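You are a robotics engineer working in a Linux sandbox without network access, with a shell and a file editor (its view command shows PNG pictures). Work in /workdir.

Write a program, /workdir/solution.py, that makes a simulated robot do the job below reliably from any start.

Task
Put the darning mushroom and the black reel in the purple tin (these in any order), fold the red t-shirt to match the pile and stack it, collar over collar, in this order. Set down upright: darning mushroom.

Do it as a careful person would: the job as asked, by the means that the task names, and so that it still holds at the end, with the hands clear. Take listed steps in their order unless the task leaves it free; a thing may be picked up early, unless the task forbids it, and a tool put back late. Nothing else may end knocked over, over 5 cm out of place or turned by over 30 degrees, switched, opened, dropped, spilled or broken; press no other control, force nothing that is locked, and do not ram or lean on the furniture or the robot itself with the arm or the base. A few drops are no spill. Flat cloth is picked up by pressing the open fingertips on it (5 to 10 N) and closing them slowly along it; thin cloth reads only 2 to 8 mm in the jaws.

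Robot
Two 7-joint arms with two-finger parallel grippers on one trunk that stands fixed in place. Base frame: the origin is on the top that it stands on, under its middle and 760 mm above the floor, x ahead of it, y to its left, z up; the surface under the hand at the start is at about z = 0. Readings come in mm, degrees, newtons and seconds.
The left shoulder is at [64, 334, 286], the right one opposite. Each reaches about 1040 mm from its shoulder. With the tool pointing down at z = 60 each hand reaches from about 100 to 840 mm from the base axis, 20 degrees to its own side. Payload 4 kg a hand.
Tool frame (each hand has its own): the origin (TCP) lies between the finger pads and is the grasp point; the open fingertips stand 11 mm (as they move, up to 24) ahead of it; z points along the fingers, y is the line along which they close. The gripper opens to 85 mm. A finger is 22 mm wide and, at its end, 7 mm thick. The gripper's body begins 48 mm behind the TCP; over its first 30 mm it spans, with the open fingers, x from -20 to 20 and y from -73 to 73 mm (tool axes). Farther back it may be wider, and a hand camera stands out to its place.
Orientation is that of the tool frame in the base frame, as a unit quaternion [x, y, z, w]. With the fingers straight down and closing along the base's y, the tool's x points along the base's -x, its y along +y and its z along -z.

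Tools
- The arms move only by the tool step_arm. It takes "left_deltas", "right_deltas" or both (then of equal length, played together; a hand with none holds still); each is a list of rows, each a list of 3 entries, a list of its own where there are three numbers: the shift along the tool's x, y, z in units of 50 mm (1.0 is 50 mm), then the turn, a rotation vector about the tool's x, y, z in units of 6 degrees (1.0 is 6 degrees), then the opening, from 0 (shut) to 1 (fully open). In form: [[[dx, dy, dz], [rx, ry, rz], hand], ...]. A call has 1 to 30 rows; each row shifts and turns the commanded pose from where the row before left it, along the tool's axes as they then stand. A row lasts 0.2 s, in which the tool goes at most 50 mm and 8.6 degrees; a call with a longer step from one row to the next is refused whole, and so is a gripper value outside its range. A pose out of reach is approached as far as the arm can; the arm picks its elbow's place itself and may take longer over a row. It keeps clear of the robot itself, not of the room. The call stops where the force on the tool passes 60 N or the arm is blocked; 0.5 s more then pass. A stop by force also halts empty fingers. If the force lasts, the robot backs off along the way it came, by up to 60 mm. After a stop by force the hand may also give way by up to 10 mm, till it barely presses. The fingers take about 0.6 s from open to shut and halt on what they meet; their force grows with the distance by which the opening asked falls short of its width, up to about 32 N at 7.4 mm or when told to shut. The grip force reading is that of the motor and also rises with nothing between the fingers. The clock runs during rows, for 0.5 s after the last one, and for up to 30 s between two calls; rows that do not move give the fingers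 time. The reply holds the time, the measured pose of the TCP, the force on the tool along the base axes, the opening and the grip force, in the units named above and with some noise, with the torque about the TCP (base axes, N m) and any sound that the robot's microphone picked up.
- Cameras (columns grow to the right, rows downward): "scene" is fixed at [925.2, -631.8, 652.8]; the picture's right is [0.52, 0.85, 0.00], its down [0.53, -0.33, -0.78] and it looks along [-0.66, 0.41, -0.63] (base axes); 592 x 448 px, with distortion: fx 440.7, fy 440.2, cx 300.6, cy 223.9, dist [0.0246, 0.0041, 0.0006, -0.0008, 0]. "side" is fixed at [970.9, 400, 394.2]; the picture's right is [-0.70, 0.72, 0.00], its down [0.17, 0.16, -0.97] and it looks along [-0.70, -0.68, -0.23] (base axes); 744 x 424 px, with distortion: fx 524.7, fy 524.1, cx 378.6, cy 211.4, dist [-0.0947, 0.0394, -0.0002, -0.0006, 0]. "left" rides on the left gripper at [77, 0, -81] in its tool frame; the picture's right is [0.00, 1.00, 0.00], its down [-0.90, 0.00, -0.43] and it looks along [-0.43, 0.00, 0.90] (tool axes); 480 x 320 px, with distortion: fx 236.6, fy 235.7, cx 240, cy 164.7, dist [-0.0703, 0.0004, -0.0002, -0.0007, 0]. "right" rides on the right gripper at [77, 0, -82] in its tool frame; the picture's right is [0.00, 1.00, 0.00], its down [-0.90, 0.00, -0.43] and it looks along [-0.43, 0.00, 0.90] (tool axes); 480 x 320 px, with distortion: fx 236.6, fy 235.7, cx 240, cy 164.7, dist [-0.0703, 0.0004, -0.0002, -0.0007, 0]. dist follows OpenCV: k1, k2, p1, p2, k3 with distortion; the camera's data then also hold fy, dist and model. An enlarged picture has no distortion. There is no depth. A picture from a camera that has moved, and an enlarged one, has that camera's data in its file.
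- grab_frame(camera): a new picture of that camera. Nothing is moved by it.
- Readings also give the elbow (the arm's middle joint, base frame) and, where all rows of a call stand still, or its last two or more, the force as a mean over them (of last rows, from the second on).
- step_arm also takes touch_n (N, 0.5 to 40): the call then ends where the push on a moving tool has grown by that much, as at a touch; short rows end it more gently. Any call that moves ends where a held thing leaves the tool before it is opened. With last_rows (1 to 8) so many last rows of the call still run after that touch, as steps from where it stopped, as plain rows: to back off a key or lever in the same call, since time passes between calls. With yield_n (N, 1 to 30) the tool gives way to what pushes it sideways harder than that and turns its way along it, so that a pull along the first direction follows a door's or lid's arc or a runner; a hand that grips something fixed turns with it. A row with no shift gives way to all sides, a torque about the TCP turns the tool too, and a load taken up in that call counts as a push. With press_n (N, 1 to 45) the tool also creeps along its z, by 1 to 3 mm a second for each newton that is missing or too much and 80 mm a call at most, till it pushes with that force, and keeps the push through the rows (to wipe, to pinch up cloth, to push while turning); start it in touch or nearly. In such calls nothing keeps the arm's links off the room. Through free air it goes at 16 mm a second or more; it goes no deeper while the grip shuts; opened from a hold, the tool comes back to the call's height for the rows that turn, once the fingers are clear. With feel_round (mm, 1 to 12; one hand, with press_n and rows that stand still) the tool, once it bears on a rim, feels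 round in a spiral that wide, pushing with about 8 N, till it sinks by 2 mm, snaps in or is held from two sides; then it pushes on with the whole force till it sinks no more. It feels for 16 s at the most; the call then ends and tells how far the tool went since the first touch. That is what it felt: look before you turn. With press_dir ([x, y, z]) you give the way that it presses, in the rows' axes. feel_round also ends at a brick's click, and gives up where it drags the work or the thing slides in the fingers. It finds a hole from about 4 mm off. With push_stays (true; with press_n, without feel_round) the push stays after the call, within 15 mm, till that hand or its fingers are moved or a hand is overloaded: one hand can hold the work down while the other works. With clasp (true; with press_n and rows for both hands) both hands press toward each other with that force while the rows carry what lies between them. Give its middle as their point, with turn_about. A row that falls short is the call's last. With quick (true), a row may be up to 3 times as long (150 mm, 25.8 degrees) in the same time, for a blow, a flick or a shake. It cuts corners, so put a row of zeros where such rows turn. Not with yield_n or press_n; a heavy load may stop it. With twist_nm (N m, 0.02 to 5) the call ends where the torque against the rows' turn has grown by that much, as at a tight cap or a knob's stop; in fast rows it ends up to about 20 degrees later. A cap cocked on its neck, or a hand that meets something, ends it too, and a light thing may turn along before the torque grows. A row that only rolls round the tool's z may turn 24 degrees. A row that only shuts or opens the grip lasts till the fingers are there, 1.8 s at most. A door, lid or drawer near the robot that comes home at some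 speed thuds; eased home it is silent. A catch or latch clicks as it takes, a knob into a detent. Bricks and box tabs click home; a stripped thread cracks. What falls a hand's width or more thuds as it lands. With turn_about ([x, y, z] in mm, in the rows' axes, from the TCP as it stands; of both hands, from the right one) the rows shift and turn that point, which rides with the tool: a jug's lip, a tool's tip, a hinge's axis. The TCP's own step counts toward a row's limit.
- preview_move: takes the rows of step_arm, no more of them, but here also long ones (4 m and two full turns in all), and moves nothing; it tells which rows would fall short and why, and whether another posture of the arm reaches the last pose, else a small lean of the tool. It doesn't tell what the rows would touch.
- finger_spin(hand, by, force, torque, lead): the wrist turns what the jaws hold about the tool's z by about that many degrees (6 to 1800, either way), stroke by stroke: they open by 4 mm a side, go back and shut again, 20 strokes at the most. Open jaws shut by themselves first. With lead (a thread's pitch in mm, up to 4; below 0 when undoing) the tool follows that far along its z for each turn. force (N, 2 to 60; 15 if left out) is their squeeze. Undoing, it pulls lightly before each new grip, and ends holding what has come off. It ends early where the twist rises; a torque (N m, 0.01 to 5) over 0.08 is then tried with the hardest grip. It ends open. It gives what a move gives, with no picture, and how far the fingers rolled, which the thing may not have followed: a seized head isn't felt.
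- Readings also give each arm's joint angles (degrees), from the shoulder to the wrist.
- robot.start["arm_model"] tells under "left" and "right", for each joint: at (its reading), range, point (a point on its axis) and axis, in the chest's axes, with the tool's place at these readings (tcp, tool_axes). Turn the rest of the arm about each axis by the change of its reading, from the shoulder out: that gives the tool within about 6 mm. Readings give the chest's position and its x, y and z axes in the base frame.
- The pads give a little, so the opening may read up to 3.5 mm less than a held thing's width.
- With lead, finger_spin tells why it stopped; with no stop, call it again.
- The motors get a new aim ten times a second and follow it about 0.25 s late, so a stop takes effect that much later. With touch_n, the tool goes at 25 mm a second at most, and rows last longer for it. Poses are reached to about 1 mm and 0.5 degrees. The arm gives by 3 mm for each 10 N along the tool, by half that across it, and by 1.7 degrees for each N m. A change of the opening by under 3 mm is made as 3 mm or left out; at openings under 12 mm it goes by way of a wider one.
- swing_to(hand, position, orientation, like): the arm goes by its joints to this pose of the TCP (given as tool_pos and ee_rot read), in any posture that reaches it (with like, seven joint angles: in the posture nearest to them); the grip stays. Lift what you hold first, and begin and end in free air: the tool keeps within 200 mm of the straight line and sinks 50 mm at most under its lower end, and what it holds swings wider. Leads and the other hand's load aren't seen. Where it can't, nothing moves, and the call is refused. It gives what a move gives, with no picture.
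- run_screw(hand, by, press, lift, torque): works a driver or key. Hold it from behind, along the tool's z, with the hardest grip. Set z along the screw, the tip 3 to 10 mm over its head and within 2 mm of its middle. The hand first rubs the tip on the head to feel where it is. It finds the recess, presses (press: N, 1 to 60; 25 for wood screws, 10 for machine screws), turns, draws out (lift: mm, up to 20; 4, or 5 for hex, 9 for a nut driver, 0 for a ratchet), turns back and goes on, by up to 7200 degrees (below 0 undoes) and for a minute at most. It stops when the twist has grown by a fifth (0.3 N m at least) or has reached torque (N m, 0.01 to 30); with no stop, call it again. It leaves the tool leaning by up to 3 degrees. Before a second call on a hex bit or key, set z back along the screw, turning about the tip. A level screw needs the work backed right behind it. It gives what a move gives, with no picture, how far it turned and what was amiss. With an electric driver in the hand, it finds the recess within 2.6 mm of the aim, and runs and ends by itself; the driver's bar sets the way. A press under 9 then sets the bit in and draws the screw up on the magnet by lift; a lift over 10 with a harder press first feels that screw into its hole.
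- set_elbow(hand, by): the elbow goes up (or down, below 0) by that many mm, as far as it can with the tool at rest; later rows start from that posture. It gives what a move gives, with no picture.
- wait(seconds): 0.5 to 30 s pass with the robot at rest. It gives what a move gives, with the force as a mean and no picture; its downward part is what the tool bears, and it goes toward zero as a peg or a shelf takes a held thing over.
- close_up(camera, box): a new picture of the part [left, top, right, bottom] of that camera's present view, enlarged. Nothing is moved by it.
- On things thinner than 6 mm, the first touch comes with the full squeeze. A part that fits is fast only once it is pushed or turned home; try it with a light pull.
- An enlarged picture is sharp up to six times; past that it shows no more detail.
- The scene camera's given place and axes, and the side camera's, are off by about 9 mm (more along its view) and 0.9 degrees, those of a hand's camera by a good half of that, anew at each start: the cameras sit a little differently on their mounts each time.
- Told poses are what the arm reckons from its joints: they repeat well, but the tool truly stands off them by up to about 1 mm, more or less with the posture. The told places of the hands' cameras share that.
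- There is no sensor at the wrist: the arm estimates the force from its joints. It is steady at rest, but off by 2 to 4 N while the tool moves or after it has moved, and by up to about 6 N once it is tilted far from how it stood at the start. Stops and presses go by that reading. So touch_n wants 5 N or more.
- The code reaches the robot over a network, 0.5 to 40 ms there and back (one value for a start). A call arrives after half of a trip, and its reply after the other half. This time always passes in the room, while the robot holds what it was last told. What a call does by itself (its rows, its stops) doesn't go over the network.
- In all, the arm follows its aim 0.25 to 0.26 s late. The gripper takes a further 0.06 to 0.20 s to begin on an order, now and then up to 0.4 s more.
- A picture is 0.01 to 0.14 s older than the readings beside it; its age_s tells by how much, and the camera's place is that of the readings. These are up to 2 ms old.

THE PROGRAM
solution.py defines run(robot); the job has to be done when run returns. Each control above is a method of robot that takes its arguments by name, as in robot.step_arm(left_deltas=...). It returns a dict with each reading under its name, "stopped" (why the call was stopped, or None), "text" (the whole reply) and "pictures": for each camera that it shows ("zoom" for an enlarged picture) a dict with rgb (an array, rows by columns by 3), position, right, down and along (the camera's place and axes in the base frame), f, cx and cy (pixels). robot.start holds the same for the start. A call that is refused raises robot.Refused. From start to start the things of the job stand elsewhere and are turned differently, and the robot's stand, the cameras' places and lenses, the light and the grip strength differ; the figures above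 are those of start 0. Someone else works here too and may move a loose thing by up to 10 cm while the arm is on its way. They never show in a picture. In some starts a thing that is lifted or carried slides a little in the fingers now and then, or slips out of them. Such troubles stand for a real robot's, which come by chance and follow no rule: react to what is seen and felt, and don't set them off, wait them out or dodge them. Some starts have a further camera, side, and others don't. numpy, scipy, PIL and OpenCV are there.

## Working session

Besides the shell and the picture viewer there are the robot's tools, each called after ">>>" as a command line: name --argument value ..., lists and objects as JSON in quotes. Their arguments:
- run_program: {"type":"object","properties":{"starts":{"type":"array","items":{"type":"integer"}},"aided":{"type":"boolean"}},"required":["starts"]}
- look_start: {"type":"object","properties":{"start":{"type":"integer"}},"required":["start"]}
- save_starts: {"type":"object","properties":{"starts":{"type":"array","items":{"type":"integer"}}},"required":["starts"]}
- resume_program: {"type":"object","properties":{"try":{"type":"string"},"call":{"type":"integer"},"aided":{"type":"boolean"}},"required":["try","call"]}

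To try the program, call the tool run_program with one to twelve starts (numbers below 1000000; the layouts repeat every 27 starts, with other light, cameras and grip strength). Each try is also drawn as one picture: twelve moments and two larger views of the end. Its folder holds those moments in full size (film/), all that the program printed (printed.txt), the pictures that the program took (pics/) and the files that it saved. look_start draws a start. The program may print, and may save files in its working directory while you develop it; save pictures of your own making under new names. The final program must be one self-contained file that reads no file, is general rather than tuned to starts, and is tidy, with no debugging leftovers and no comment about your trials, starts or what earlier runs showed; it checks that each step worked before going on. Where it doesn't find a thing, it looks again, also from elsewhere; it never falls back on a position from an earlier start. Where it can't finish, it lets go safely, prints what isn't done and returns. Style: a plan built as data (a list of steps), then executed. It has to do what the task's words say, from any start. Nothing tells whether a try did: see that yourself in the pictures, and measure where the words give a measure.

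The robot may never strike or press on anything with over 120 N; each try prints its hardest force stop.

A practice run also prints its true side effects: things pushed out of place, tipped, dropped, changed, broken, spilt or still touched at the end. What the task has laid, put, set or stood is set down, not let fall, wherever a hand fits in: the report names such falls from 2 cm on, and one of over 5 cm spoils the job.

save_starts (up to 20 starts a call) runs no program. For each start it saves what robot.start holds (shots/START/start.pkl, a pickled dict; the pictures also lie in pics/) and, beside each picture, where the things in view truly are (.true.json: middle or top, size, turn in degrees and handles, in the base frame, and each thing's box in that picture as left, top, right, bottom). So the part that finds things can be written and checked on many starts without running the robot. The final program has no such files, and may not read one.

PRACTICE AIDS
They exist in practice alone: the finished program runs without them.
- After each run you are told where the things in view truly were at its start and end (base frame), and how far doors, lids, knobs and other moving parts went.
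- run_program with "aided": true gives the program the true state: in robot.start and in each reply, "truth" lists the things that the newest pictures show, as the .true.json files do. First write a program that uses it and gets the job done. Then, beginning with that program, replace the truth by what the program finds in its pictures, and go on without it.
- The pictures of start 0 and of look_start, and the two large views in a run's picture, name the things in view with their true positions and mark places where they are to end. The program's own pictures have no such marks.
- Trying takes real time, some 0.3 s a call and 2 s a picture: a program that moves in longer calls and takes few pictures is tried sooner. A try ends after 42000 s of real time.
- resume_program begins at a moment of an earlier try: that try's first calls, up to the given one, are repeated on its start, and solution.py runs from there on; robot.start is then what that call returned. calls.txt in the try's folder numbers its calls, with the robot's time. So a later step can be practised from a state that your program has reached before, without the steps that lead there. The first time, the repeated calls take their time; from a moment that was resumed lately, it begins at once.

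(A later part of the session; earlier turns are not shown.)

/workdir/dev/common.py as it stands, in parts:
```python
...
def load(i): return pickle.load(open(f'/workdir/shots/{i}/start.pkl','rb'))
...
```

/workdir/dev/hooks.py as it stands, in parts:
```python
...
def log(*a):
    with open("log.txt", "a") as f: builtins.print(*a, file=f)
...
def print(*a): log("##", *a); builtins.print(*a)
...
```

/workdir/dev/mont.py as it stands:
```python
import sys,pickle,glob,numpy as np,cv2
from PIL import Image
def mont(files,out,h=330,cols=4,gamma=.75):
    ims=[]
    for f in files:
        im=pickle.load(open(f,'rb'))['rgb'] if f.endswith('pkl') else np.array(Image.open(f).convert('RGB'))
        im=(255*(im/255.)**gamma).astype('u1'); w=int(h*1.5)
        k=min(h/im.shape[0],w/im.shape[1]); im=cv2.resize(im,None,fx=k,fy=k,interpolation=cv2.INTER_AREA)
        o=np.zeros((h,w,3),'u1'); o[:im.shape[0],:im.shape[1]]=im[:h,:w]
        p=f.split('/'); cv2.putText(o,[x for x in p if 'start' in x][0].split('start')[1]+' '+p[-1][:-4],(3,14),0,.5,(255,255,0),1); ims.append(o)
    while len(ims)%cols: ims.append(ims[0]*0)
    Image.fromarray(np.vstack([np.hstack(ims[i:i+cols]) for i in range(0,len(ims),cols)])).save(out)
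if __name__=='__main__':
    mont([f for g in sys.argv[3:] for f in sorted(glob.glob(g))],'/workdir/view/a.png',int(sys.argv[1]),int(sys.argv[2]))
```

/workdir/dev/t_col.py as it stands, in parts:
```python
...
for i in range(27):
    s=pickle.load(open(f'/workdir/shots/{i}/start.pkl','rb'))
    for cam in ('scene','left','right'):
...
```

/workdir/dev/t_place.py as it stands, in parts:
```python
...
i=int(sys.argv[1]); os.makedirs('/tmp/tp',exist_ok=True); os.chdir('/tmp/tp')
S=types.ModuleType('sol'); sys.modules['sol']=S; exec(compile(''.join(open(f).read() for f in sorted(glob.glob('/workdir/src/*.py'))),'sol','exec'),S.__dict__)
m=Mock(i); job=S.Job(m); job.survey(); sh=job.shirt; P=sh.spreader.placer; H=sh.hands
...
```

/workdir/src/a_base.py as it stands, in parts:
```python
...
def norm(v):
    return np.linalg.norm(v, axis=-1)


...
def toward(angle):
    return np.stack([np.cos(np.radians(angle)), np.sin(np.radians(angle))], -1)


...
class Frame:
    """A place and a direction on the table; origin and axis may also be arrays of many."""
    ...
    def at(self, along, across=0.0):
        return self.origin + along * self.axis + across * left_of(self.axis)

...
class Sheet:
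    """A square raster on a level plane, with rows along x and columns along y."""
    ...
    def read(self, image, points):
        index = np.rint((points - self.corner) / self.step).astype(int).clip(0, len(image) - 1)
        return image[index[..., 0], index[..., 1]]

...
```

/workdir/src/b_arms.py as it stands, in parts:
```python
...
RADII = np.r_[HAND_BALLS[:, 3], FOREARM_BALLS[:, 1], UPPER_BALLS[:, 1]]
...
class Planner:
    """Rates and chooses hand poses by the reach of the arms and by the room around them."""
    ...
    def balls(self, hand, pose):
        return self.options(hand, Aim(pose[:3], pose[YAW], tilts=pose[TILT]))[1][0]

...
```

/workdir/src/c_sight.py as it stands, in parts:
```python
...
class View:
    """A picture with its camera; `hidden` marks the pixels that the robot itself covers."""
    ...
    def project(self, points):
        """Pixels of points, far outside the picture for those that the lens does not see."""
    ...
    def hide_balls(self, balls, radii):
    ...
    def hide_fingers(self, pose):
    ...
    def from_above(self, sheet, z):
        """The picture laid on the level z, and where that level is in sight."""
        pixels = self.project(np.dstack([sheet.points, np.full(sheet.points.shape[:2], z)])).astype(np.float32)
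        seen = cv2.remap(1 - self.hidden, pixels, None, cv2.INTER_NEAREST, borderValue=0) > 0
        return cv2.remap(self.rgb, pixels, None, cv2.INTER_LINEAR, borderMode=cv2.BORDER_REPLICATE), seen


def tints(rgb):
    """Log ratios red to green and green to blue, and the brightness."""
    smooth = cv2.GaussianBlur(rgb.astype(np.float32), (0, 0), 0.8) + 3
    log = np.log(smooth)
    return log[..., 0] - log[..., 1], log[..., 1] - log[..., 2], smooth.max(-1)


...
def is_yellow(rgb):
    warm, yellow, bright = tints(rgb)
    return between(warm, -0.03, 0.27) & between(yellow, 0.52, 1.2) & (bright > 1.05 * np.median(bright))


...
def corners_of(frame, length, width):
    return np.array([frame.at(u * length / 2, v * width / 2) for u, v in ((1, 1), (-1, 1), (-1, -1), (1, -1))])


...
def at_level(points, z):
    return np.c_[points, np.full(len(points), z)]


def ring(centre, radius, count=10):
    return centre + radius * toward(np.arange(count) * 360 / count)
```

View /workdir/view/a.png

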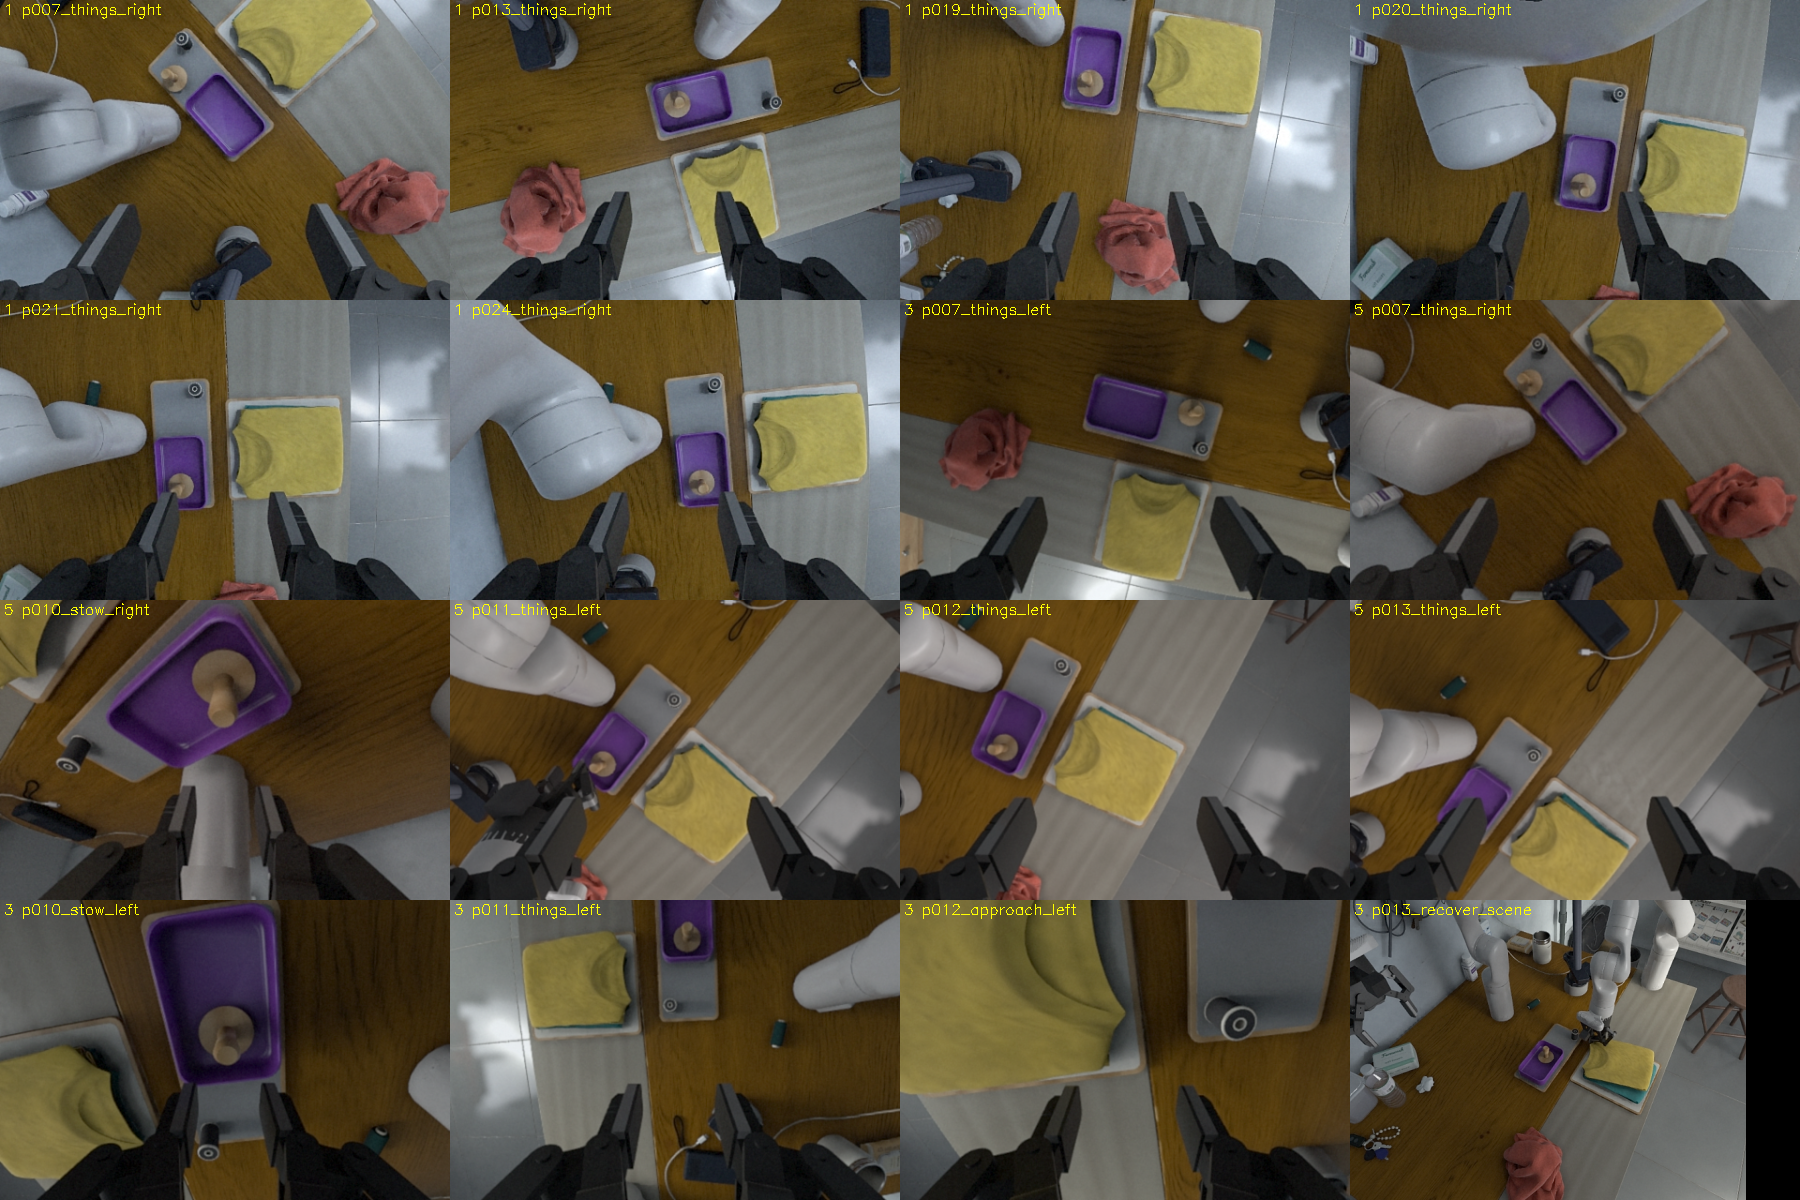

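```bash
cd /workdir; cat > dev/S.py <<'E'
import sys,glob,types,pickle,os,numpy as np,cv2
from PIL import Image
S=types.ModuleType('sol'); sys.modules['sol']=S; exec(compile(''.join(open(f).read() for f in sorted(glob.glob('/workdir/src/*.py'))),'sol','exec'),S.__dict__)
_pl={}
def view(f):
    p=pickle.load(open(f,'rb')); v=S.View(p); v.T={}; v.p=p; v.name=f.split('start')[1].replace('.pkl','')
    for t in p.get('truth') or []:
        if 'centre' in t: v.T[t['name']]=t
    cam=f[:-4].split('_')[-1]; cam=cam[1:] if cam[0]=='z' else cam; v.cam=cam; v.zoom=f[:-4].split('_')[-1][0]=='z'
    if 'pose' in p:
        i=int(f.split('start')[1].split('/')[0])%27
        if i not in _pl: _pl[i]=S.Planner(pickle.load(open(f'/workdir/shots/{i}/start.pkl','rb')))
        for h,pose in p['pose'].items():
            first=len(S.HAND_BALLS)*(h==cam); v.hide_balls(_pl[i].balls(h,pose)[first:],S.RADII[first:])
            if h==cam: v.hide_fingers(pose)
    return v
def show(ims,cols,gamma=.75):
    ims=list(ims)
    while len(ims)%cols: ims.append(ims[0]*0)
    im=np.vstack([np.hstack(ims[i:i+cols]) for i in range(0,len(ims),cols)]); Image.fromarray((255*(im/255.)**gamma).astype('u1')).save('/workdir/view/a.png')
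def label(im,t,y=12): im=np.ascontiguousarray(im); cv2.putText(im,t,(2,y),0,.38,(255,255,0),1); return im
E
cat > /tmp/t.py <<'E'
import sys; sys.path.insert(0,'/workdir/dev')
from S import *
ims=[];ims2=[]
for d in sorted(glob.glob('/workdir/runs/010_*')):
    row=[]
    for f in sorted(glob.glob(d+'/p*pkl')):
        if not any(k in f for k in('things','approach','stow')): continue
        v=view(f)
        for n,h,L in(('black reel',20,ims),('darning mushroom',-22,ims2)):
            if n in v.T:
                c=np.array(v.T[n]['centre']); sh=S.Sheet(c,40,.75); rgb,seen=v.from_above(sh,c[2]+h)
                if seen[40:70,40:70].all(): L.append(label(rgb,v.name[:7]+' %d'%S.norm(v.position-c)))
print(len(ims),len(ims2)); show(ims[::len(ims)//45][:45]+ims2[::len(ims2)//30][:30],15)
E
python3 /tmp/t.py
```

```text
81 106
```

View /workdir/view/a.png

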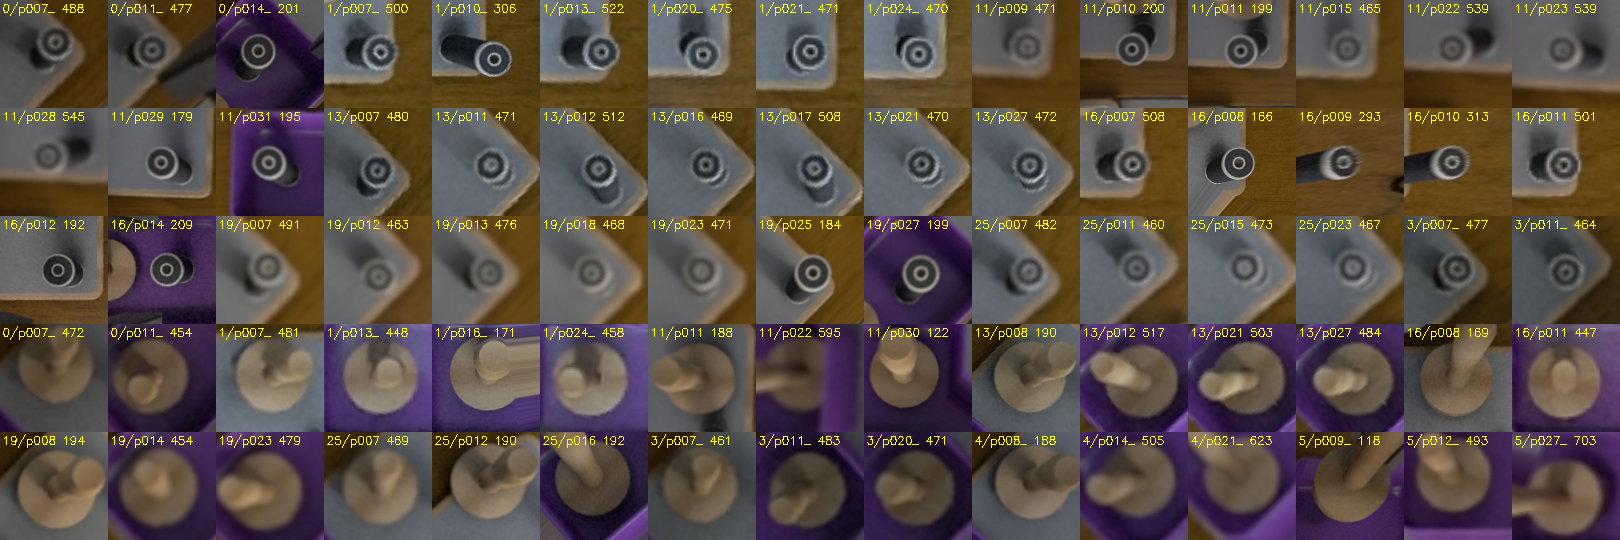

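```bash
cd /workdir; grep -A14 'FIND p008' runs/010_start25/log.txt | cut -c1-170; echo; grep -B3 -A2 'not reach' runs/010_start1/log.txt | cut -c1-260 | head -8; echo; grep -A12 'FIND p008' runs/010_start16/log.txt | cut -c1-170; grep -h '^  !' runs/010_start*/log.txt | sed 's/[0-9]\+/N/g' | cut -c1-150 | sort | uniq -c | sort -rn | head
```

```text
FIND p008_approach_left.pkl darning mushroom [199, -124] 0.87 true [203.0, -127.0, 41.0] 0
  . stow t=37.4 n5 [6s] l [199 -124 35 -58 0 0] e1 F[1 -1 4] g54.0 j[78 40 8 100 -8 41 -9]
  . stow t=43.0 n1 [23s] l [199 -124 35 -58 0 0] e2 F[0 0 4] g53.1 j[78 40 8 100 -7 41 -9]
  . stow t=63.5 n4 [68s] l [199 -124 35 -58 0 0] e2 F[0 0 4] g53.1 j[78 40 8 100 -8 41 -9]
  trouble in stow the darning mushroom is not in the fingers
## put the darning mushroom in the tin: the darning mushroom is not in the fingers
  . recover t=84.1 n4 [76s] l [199 -124 35 -58 0 0] e2 F[0 0 5] g53.1 j[78 40 8 100 -8 41 -9]
  . recover t=85.0 n2 [4s] l [199 -124 110 -58 0 0] e1 F[0 -1 1] g41.1 j[79 33 10 95 -7 52 -9]
  ! stopped in row 2 (left hand): the held thing left the tool; the commanded pose is now the measured one
  . recover t=86.4 n4 [3s] r [486 -495 481 41 13 3] e0 F[1 1 2] g85.2 j[-33 15 -8 54 -7 101 64]
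  . recover t=87.1 n1 [2s] r [486 -495 481 41 13 3] e0 F[1 1 2] g85.2 j[-33 15 -8 54 -7 101 64]
  . things t=89.7 n10 [6s] l [173 -36 365 -58 7 -18] e1 F[0 0 0] g45.3 j[82 -6 7 100 3 66 -17]
TIN p011_things_left.pkl [306, -208] -48 true [309.0, -208.0, 27.0] 131.0
FIND p011_things_left.pkl darning mushroom [176, -137] 0.93 true [179.0, -136.0, 41.0] 0
FIND p011_things_left.pkl black reel [313, -20] 0.45 true [230.0, -58.0, 29.0] 0

FIND p021_things_right.pkl black reel [531, 375] 0.25 true [223.0, 410.0, 29.0] 0
  . things t=81.6 n11 [5s] r [135 372 360 85 1 28] e35 F[0 0 0] g48.8 j[68 31 -6 62 -23 60 20]
  ! right hand out of reach, approached as far as the arm can: row 9 (row 9: the arm would meet the other arm; short by 17.0 mm and 7.0 degrees)
  trouble in look_for a hand did not reach its pose
  trouble in stow a hand did not reach its pose
## put the black reel in the tin: a hand did not reach its pose
  . recover t=83.0 n4 [3s] l [329 598 420 45 0 0] e0 F[1 1 0] g85.2 j[-22 10 30 71 -5 100 6]
  . recover t=83.7 n1 [1s] l [329 598 420 45 0 0] e0 F[1 1 0] g85.2 j[-22 10 30 71 -5 100 6]

FIND p008_approach_right.pkl darning mushroom [156, 375] 0.89 true [157.0, 375.0, 41.0] 0
  . stow t=36.3 n5 [3s] r [147 379 37 -23 -22 9] e1 F[0 0 2] g48.3 j[71 68 -2 40 -23 71 -88]
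  . stow t=37.3 n1 [2s] r [147 379 37 -23 -22 9] e1 F[0 0 3] g26.2 j[71 68 -2 40 -23 71 -88]
  . stow t=39.0 n4 [6s] r [147 379 37 -23 -22 9] e1 F[0 0 3] g21.1 j[71 68 -2 40 -23 71 -88]
  . stow t=41.9 n12 [8s] r [179 215 87 -38 -19 15] e1 F[0 0 1] g21.1 j[61 42 -4 90 -29 47 -82]
TIN p009_stow_right.pkl [185, 243] -90 true [185.0, 245.0, 27.0] 90.0
  . stow t=43.6 n4 [4s] r [177 217 53 -38 -19 15] e1 F[0 -2 3] g21.1 j[61 45 -5 91 -30 43 -80]
  . stow t=45.6 n9 [7s] r [177 217 29 -38 -19 15] e12 F[0 -1 3] g21.1 j[61 46 -5 91 -30 42 -79]
  ! stopped in row 7 (right hand): the force on the tool changed by as much as was asked; the commanded pose now lies on the row's line, as far along as the tool got
  . stow t=47.5 n4 [5s] r [178 218 41 -38 -19 15] e0 F[0 0 2] g33.9 j[61 46 -5 91 -30 42 -79]
  . stow t=48.9 n4 [3s] r [178 218 131 -38 -19 15] e1 F[0 -1 1] g33.9 j[62 38 -3 87 -27 53 -86]
FIND p010_stow_right.pkl darning mushroom [184, 211] 0.84 true [185.0, 211.0, 45.0] 0
  . things t=51.5 n10 [6s] r [173 218 375 3 7 4] e1 F[0 0 0] g40.0 j[82 32 0 47 6 96 -79]
     30   ! stops so far: N, the hardest at N N
     15   ! stopped in row N (left hand): the held thing left the tool; the commanded pose is now the measured one
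      9   ! stopped in row N (left hand): the force on the tool changed by as much as was asked; the commanded pose now lies on the row's line, as far along a
      5   ! stopped in row N (right hand): the force on the tool changed by as much as was asked; the commanded pose now lies on the row's line, as far along 
      2   ! stopped in row N (left hand): the force on the tool passed its limit at N N (the readings are from after the stop); the commanded pose is now the 
      1   ! right hand out of reach, approached as far as the arm can: row N (row N: the arm would meet the other arm; short by N.N mm and N.N degrees)
```

```bash
cd /workdir; python3 dev/mont.py 240 5 'runs/010_start25/p00[89]*pkl' 'runs/010_start25/p01[0-3]*pkl' 'runs/010_start9/p009*pkl' 'runs/010_start11/p011*pkl' 'runs/010_start11/p012*pkl' 'runs/010_start19/p009*pkl'; cat > /tmp/t.py <<'E'
import sys; sys.path.insert(0,'/workdir/dev')
from S import *
for d in sorted(glob.glob('/workdir/runs/010_*')):
    out={}
    for f in sorted(glob.glob(d+'/p*pkl')):
        v=view(f)
        if v.cam not in S.HANDS: continue
        def col(P):
            px=v.project(np.array(P,float)); ok=(px>5).all(1)&(px<[475,315]).all(1); px=px[ok].astype(int); px=px[v.hidden[px[:,1],px[:,0]]==0]
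            if len(px)<3: return None
            w,y,b=S.tints(v.rgb); return np.median([w[px[:,1],px[:,0]],y[px[:,1],px[:,0]],b[px[:,1],px[:,0]]],1)
        for n,r,h in(('darning mushroom',20,-22),('folded yellow t-shirt',50,11),('red t-shirt',35,0)):
            if n in v.T: c=np.array(v.T[n]['centre']); out.setdefault((v.cam,n[:5]),[]).append(col(S.at_level(S.ring(c[:2],r,12),c[2]+h)))
        if 'folded yellow t-shirt' in v.T:
            t=v.T['folded yellow t-shirt']; fr=S.Frame(np.array(t['centre'][:2]),S.toward(t['yaw']-90)); out.setdefault((v.cam,'top'),[]).append(col(S.at_level(S.ring(fr.at(50,-200),40),0)))
    for cam in S.HANDS:
        print(d.split('start')[1].rjust(2),cam[0],' '.join('%s %5.2f %5.2f %3d |'%(n,*np.median([x for x in out[cam,n] if x is not None],0)) if [x for x in out.get((cam,n),[]) if x is not None] else ' '*(len(n)+18) for n in('top','darni','folde','red t')))
E
python3 /tmp/t.py
```

```text
 0 l top  0.09  0.14  95 | darni  0.26  0.33  70 | folde  0.20  0.91 117 | red t  0.89  0.22 105 |
 0 r top  0.08  0.10 123 | darni  0.22  0.28  60 | folde  0.18  0.81 133 | red t  0.82  0.16 116 |
 1 l                                                                                              
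 1 r top -0.06 -0.01 114 | darni  0.13  0.21 109 | folde  0.06  0.75 145 | red t  0.70  0.04  91 |
11 l top  0.07  0.10  78 | darni  0.27  0.23  73 | folde  0.19  0.87 119 | red t  0.86  0.17 135 |
11 r top  0.04  0.07  82 | darni  0.22  0.28  74 | folde  0.16  0.82 123 | red t  0.82  0.14  79 |
13 l top -0.02  0.05  89 | darni  0.16  0.27  77 | folde  0.09  0.79 125 | red t  0.77  0.11  97 |
13 r top  0.06  0.10 101 | darni  0.25  0.32  87 | folde  0.18  0.83 124 | red t  0.84  0.18  89 |
16 l                                                                                              
16 r top  0.05  0.09 104 | darni  0.24  0.31 100 | folde  0.18  0.85 138 | red t  0.84  0.16 122 |
19 l top  0.04  0.11  89 | darni  0.24  0.31  89 | folde  0.17  0.85 138 | red t  0.82  0.17  87 |
19 r top  0.04  0.10 100 | darni  0.24  0.35 108 | folde  0.15  0.84 142 | red t  0.80  0.16  82 |
25 l top -0.01  0.03  87 | darni  0.18  0.25  78 | folde  0.11  0.77 129 | red t  0.77  0.07  84 |
25 r top  0.01  0.03 126 | darni  0.20  0.26 127 | folde  0.12  0.74 195 | red t  0.75  0.06 103 |
 3 l top -0.00  0.08  65 | darni  0.19  0.31  56 | folde  0.12  0.85 102 | red t  0.81  0.13  57 |
 3 r top  0.04  0.09 116 | darni  0.23  0.33 117 | folde  0.15  0.78 171 | red t  0.81  0.14  95 |
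 4 l top  0.00  0.02  78 | darni  0.20  0.21  71 | folde  0.12  0.78 110 | red t  0.82  0.08  85 |
 4 r top  0.00  0.01 108 | darni  0.18  0.24 100 | folde  0.11  0.73 145 | red t  0.76  0.06 114 |
 5 l top  0.06  0.10  98 | darni  0.27  0.27  87 | folde  0.18  0.85 145 |                        
 5 r top  0.06  0.10  76 | darni  0.26  0.35  78 | folde  0.19  0.90 106 | red t  0.88  0.19  78 |
 8 l top  0.08  0.11 108 | darni  0.27  0.33 102 | folde  0.19  0.87 155 | red t  0.86  0.19 116 |
 8 r top  0.07  0.11 104 | darni  0.27  0.35 102 | folde  0.18  0.83 143 | red t  0.83  0.17  94 |
 9 l top -0.01  0.06  71 | darni  0.20  0.31  67 | folde  0.11  0.82 105 | red t  0.80  0.13  70 |
 9 r top -0.01  0.08 116 | darni  0.19  0.30 128 | folde  0.11  0.77 165 | red t  0.75  0.14  84 |
```

View /workdir/view/a.png

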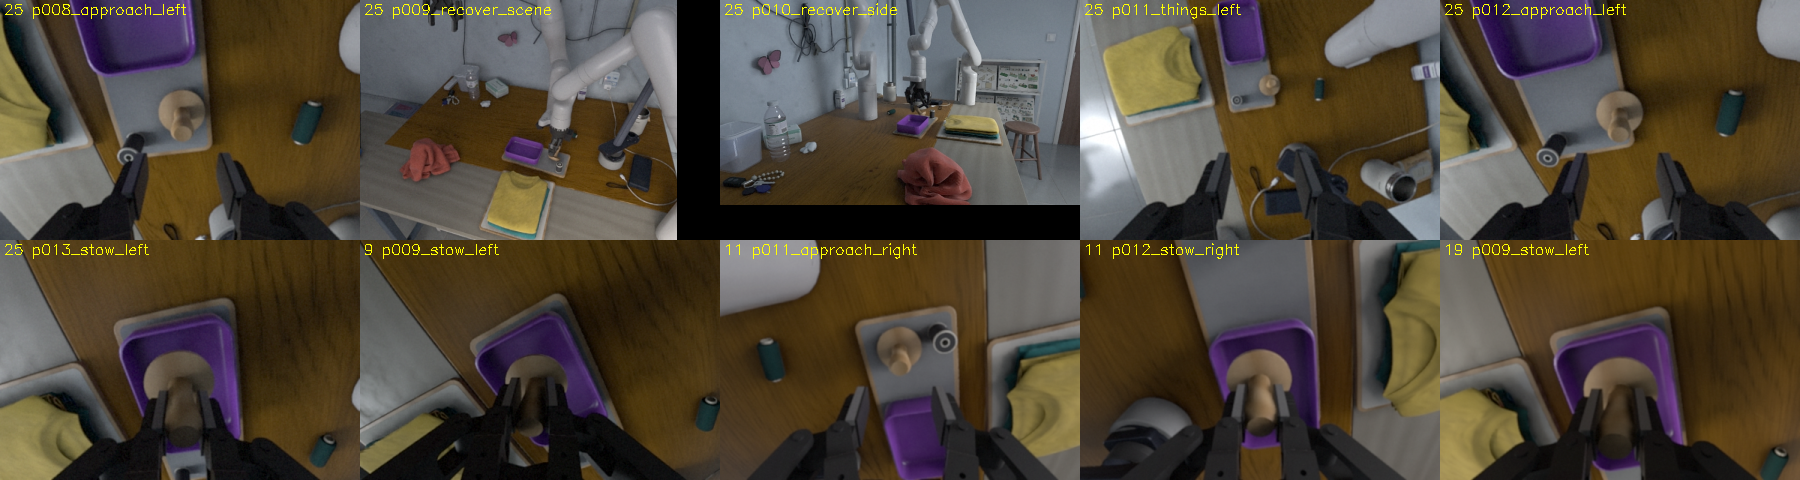

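```bash
cd /workdir; python3 - <<'E'
import sys; sys.path.insert(0,'/workdir/dev')
from S import *
ims=[]
for f in ('p009_recover_scene','p010_recover_side'):
    v=view(f'runs/010_start25/{f}.pkl'); print(v.T.get('darning mushroom')); c=v.project(np.array([200,-125,50.])).astype(int)
    ims.append(cv2.resize(v.rgb[c[1]-45:c[1]+35,c[0]-50:c[0]+50],None,fx=6,fy=6,interpolation=cv2.INTER_CUBIC))
show(ims,2,.6)
E
grep -A8 'FIND p012' runs/010_start25/log.txt | cut -c1-150; grep -B7 'reel is not in the fingers' runs/010_start25/log.txt | cut -c1-150 | head -9;  head -30 runs/010_start25/calls.txt | tail -14 | cut -c1-200
```

```text
{'name': 'darning mushroom', 'centre': [203.0, -120.0, 45.0], 'size': [54.0, 54.0, 64.0], 'yaw': 129.0, 'tilt': 40, 'foot_top_z': [1.0, 90.0]}
{'name': 'darning mushroom', 'centre': [203.0, -120.0, 45.0], 'size': [54.0, 54.0, 64.0], 'yaw': 129.0, 'tilt': 40, 'foot_top_z': [1.0, 90.0]}
FIND p012_approach_left.pkl darning mushroom [173, -133] 0.83 true [179.0, -136.0, 41.0] 0
  . stow t=94.2 n5 [3s] l [173 -133 35 -61 0 0] e0 F[0 0 0] g48.3 j[81 40 7 99 -7 41 -9]
  . stow t=95.3 n1 [3s] l [173 -133 35 -61 0 0] e0 F[0 0 0] g26.4 j[81 40 7 99 -7 41 -9]
  . stow t=97.1 n4 [6s] l [173 -133 35 -61 0 0] e0 F[0 0 0] g21.3 j[81 40 7 99 -7 41 -9]
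  . stow t=100.2 n13 [10s] l [328 -231 85 -61 0 0] e1 F[0 1 0] g21.3 j[68 52 8 61 -7 67 1]
TIN p013_stow_left.pkl [304, -208] -48 true [309.0, -208.0, 27.0] 131.0
  . stow t=101.8 n4 [6s] l [326 -231 51 -61 0 0] e1 F[0 0 1] g21.3 j[68 54 7 64 -7 62 1]
  . stow t=103.8 n8 [9s] l [326 -231 27 -61 0 0] e12 F[-1 -1 1] g21.9 j[68 55 7 64 -6 61 1]
  ! stopped in row 7 (left hand): the force on the tool changed by as much as was asked; the commanded pose now lies on the row's line, as far along a
FIND p015_things_left.pkl darning mushroom [330, -238] 0.65 true [330.0, -235.0, 45.0] 0
FIND p015_things_left.pkl black reel [382, -109] 0.64 true [230.0, -58.0, 29.0] 0
  . approach t=112.8 n10 [7s] l [382 -109 93 -54 0 0] e1 F[0 0 0] g52.5 j[60 42 12 81 -10 58 8]
FIND p016_approach_left.pkl black reel [383, -115] 0.48 true [230.0, -58.0, 29.0] 0
  . stow t=115.0 n5 [9s] l [383 -115 18 -54 0 0] e6 F[5 2 8] g59.1 j[60 49 11 83 -10 49 8]
  . stow t=120.5 n1 [21s] l [383 -115 18 -54 0 0] e5 F[-1 -1 8] g37.2 j[60 49 10 83 -10 49 8]
  . stow t=141.0 n4 [76s] l [383 -115 18 -54 0 0] e6 F[-2 -1 6] g32.1 j[60 48 10 83 -10 49 8]
  trouble in stow the black reel is not in the fingers
## put the black reel in the tin: the black reel is not in the fingers
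17 63.5 s step_arm
18 63.5 s grab_frame
19 63.6 s grab_frame
20 84.1 s step_arm
21 85.0 s step_arm
22 86.4 s step_arm
23 87.1 s step_arm
24 89.7 s step_arm
25 89.7 s grab_frame
26 92.6 s step_arm
27 92.7 s grab_frame
28 94.2 s step_arm
29 95.3 s step_arm
30 97.1 s step_arm
```

View /workdir/view/a.png

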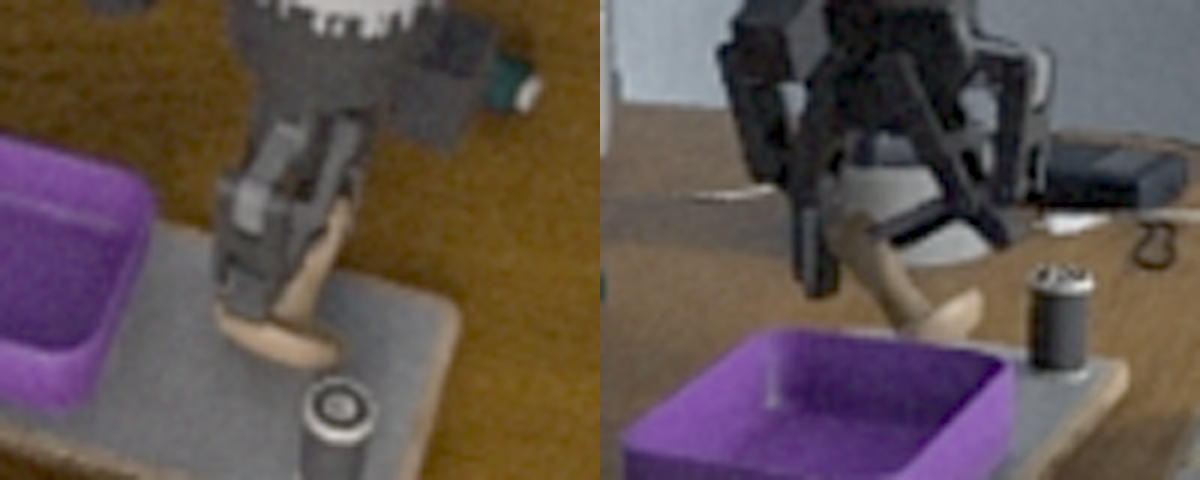

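```bash
cd /workdir; cat > /tmp/t.py <<'E'
import sys; sys.path.insert(0,'/workdir/dev')
from S import *
ims=[]
for i in (0,1,11,13,19,25,3,4,5,8,9):
    s=pickle.load(open(f'/workdir/shots/{i}/start.pkl','rb')); o=[]
    for h in S.HANDS:
        v=S.View(s['pictures'][h]); R=S.Rotation.from_quat(s[h+'_ee_rot']).as_matrix()
        P=np.array([(x,y,z) for x in(-6,-3,0,3,6) for y in(42.6,-42.6) for z in range(-18,6,2)])
        px=v.project(s[h+'_tool_pos']+P@R.T).astype(int); w,y,b=S.tints(v.rgb)
        n=(abs(w-.03)<.15)&(abs(y-.07)<.18)&(b>45)
        o.append('pad %5.2f %5.2f %3d  neutral %5.2f %5.2f %.2f'%(*[np.median(a[px[:,1],px[:,0]]) for a in(w,y,b)],np.median(w[n]),np.median(y[n]),n.mean()))
        if i in(0,1): im=v.rgb.copy(); im[px[:,1],px[:,0]]=255; ims.append(im)
    print(i,*o,sep=' | ')
show(ims,4)
E
python3 /tmp/t.py
```

```text
0 | pad  0.02  0.03  91  neutral  0.03  0.04 0.51 | pad  0.03 -0.00  32  neutral  0.02  0.01 0.37
1 | pad -0.10 -0.06  43  neutral -0.07 -0.01 0.63 | pad -0.11 -0.09  28  neutral -0.06 -0.01 0.56
11 | pad  0.03  0.01  22  neutral  0.05  0.08 0.60 | pad  0.01 -0.01  32  neutral  0.03  0.05 0.68
13 | pad -0.07 -0.08  27  neutral -0.06 -0.02 0.49 | pad  0.04  0.01  50  neutral  0.01  0.01 0.35
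19 | pad  0.05  0.06  44  neutral  0.02  0.04 0.55 | pad  0.00  0.02  28  neutral -0.01  0.01 0.36
25 | pad -0.05 -0.06  29  neutral -0.04 -0.02 0.54 | pad -0.01 -0.07  42  neutral -0.01 -0.01 0.28
3 | pad -0.04 -0.01  37  neutral -0.03  0.03 0.53 | pad  0.04  0.01  46  neutral  0.02  0.04 0.29
4 | pad -0.03 -0.07  21  neutral -0.02 -0.02 0.52 | pad -0.02 -0.08  36  neutral -0.01 -0.02 0.23
5 | pad  0.03  0.02  22  neutral  0.04  0.06 0.69 | pad  0.08  0.05  19  neutral  0.06  0.09 0.57
8 | pad  0.08  0.05  29  neutral  0.05  0.05 0.51 | pad  0.05  0.06  41  neutral  0.04  0.06 0.35
9 | pad -0.03 -0.00  35  neutral -0.02  0.00 0.48 | pad  0.02  0.04  53  neutral -0.01  0.02 0.32
```

```bash
cd /workdir; cat > /tmp/t.py <<'E'
import sys; sys.path.insert(0,'/workdir/dev')
from S import *
ims=[]
for st in (0,1,9,11):
    f=sorted(glob.glob(f'/workdir/runs/010_start{st}/p*pile_z*pkl'))[0]; v=view(f); t=v.T['folded yellow t-shirt']; print(t['size'],t['foot_top_z'],np.round(v.position-t['centre']), v.T.get('folded teal t-shirt',{}).get('size'), v.T.get('white pile board',{}).get('size'))
    sh=S.Sheet(t['centre'],165,.75); rgb,seen=v.from_above(sh,42); m=S.is_yellow(rgb)
    fr=S.Frame(np.array(t['centre'][:2]),S.toward(t['yaw']-90)); rgb=rgb.copy()
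    cv2.polylines(rgb,[((S.corners_of(fr,*t['size'][1::-1])-sh.corner)/.75)[:,::-1].astype('i4')],True,(255,0,0),1)
    cv2.drawContours(rgb,cv2.findContours(m.astype('u1'),0,1)[0],-1,(0,0,255),1); ims.append(rgb)
show(ims,4)
E
python3 /tmp/t.py
```

```text
[189.0, 229.0, 21.0] [30.0, 51.0] [-32.  35. 532.] None None
[189.0, 229.0, 21.0] [30.0, 51.0] [ -62. -101.  530.] [189.0, 229.0, 21.0] [220.0, 250.0, 9.0]Traceback (most recent call last):
  File "/tmp/t.py", line 5, in <module>
    f=sorted(glob.glob(f'/workdir/runs/010_start{st}/p*pile_z*pkl'))[0]; v=view(f); t=v.T['folded yellow t-shirt']; print(t['size'],t['foot_top_z'],np.round(v.position-t['centre']), v.T.get('folded teal t-shirt',{}).get('size'), v.T.get('white pile board',{}).get('size'))
                                                                                      ~~~^^^^^^^^^^^^^^^^^^^^^^^^^
KeyError: 'folded yellow t-shirt'
```

View /workdir/view/a.png

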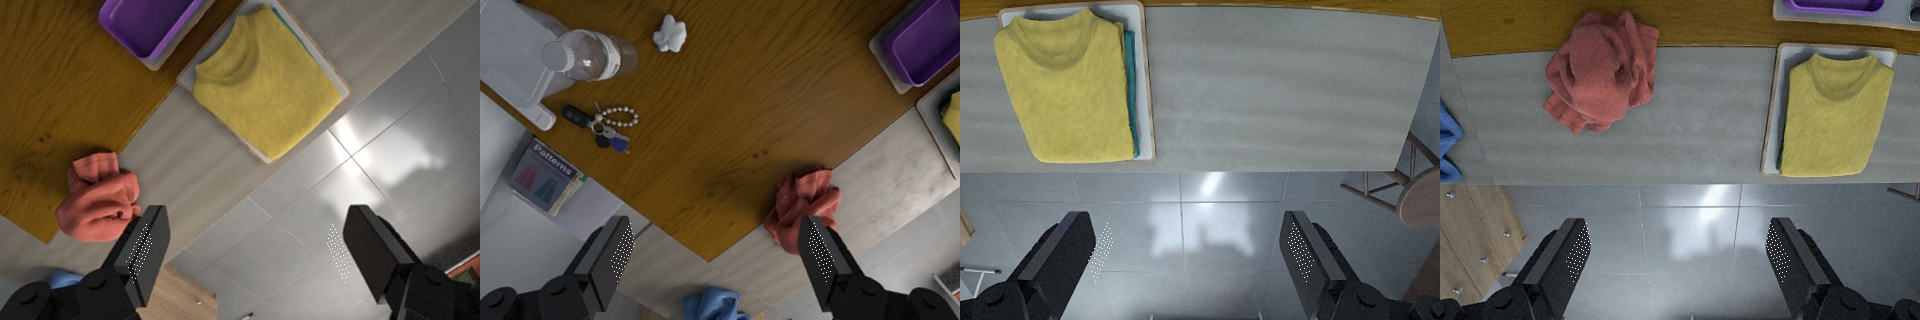

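```bash
cd /workdir; sed -i 's/for st in (0,1,9,11)/for st in (0,1,16,3)/; s/t=v.T\[.folded yellow t-shirt.\]/t=view(sorted(glob.glob(f"\/workdir\/runs\/010_start{st}\/p*pile_[lr]*pkl"))[0]).T["folded yellow t-shirt"]/' /tmp/t.py; python3 /tmp/t.py
```

```text
[189.0, 229.0, 21.0] [30.0, 51.0] [-32.  35. 532.] None None
[189.0, 229.0, 21.0] [30.0, 51.0] [ -62. -101.  530.] [189.0, 229.0, 21.0] [220.0, 250.0, 9.0]
[189.0, 229.0, 21.0] [30.0, 51.0] [ -61. -132.  531.] [189.0, 229.0, 21.0] [220.0, 250.0, 9.0]
[189.0, 229.0, 21.0] [30.0, 51.0] [-32.  44. 531.] None None
```

View /workdir/view/a.png

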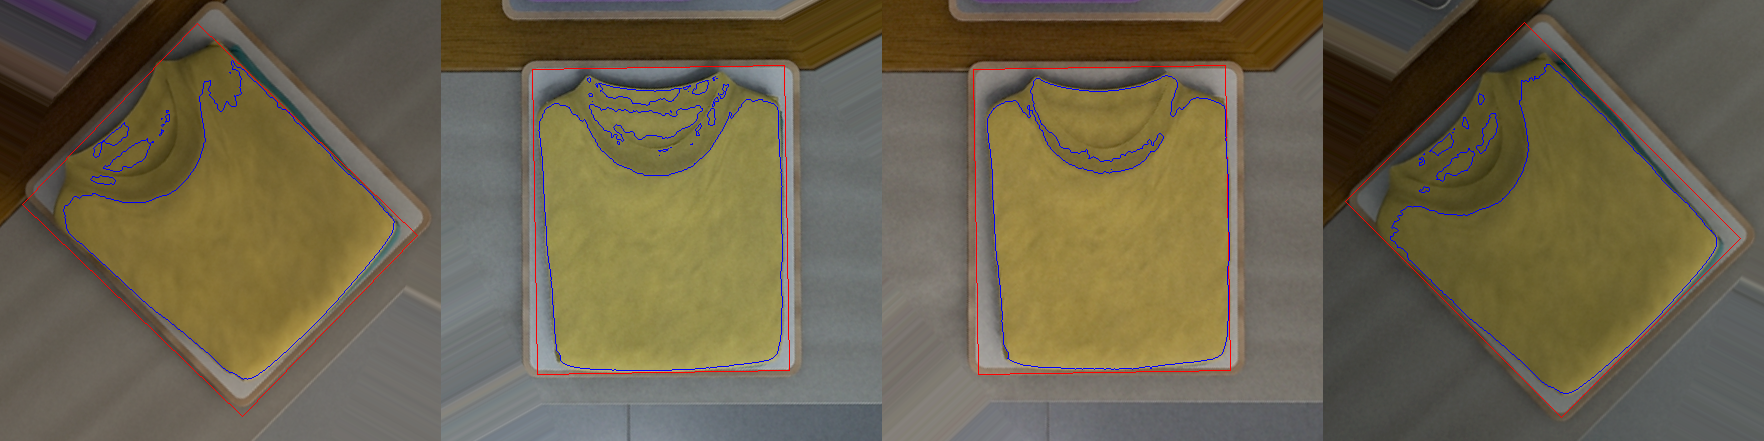

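```bash
cd /workdir; cat > /tmp/t.py <<'E'
import sys; sys.path.insert(0,'/workdir/dev')
from S import *
np.set_printoptions(precision=2,suppress=True,linewidth=200)
for f in ['0/p014','1/p010','11/p010','11/p029','16/p008','16/p012','19/p025','19/p027']:
    v=view(glob.glob(f'/workdir/runs/010_start{f}*')[0]); c=np.array(v.T['black reel']['centre']); sh=S.Sheet(c,30,.5); rgb,_=v.from_above(sh,c[2]+20); L=np.log(rgb.sum(-1)+9.).astype('f4')
    r=S.norm(S.Sheet((0,0),13,.5).points); T=(((r>10)&(r<12))*1.-((r>6)&(r<9))*1.+((r>3)&(r<4.5))*1.).astype('f4'); T[r<12]-=T[r<12].mean()
    sc=cv2.filter2D(L,-1,T); sc[S.norm(sh.points-c[:2])>12]=-1e9; p=sh.points.reshape(-1,2)[sc.argmax()]; R=S.norm(sh.points-p)
    prof=np.array([L[abs(R-k)<.5].mean() for k in range(16)]); print(f,np.round(p-c[:2]),prof-prof[:13].mean())
E
python3 /tmp/t.py
```

```text
0/p014 [-2. -8.] [-0.63 -0.64 -0.65  0.2   0.95  0.63 -0.18 -0.33 -0.3  -0.33 -0.28  0.55  1.01  0.47 -0.28 -0.47]
1/p010 [4. 6.] [-0.85 -0.86 -0.82  0.06  0.98  0.82  0.03 -0.18 -0.14 -0.15 -0.19  0.32  0.97  0.8   0.22 -0.13]
11/p010 [-4. -2.] [-0.89 -0.9  -0.52  0.38  0.72  0.4  -0.14 -0.28 -0.28 -0.18  0.34  0.73  0.62  0.18 -0.09 -0.11]
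11/p029 [ 0. -0.] [-0.66 -0.65 -0.32  0.44  0.72  0.35 -0.33 -0.51 -0.5  -0.36  0.29  0.78  0.76  0.44  0.21  0.17]
16/p008 [ 1. -2.] [-0.36 -0.43 -0.39 -0.01  0.97  0.26 -0.35 -0.33 -0.33 -0.33 -0.3   0.73  0.89  0.11 -0.11 -0.08]
16/p012 [0. 3.] [-0.66 -0.56 -0.54 -0.01  1.    0.52 -0.36 -0.34 -0.29 -0.3  -0.25  0.67  1.13  0.72  0.41  0.44]
19/p025 [2. 2.] [-0.88 -0.83 -0.55  0.29  0.84  0.82  0.28 -0.22 -0.28 -0.28 -0.25  0.24  0.84  0.96  0.65  0.26]
19/p027 [3. 2.] [-0.88 -0.81 -0.46  0.32  0.79  0.76  0.28 -0.22 -0.31 -0.32 -0.22  0.29  0.78  0.81  0.39 -0.2 ]
```

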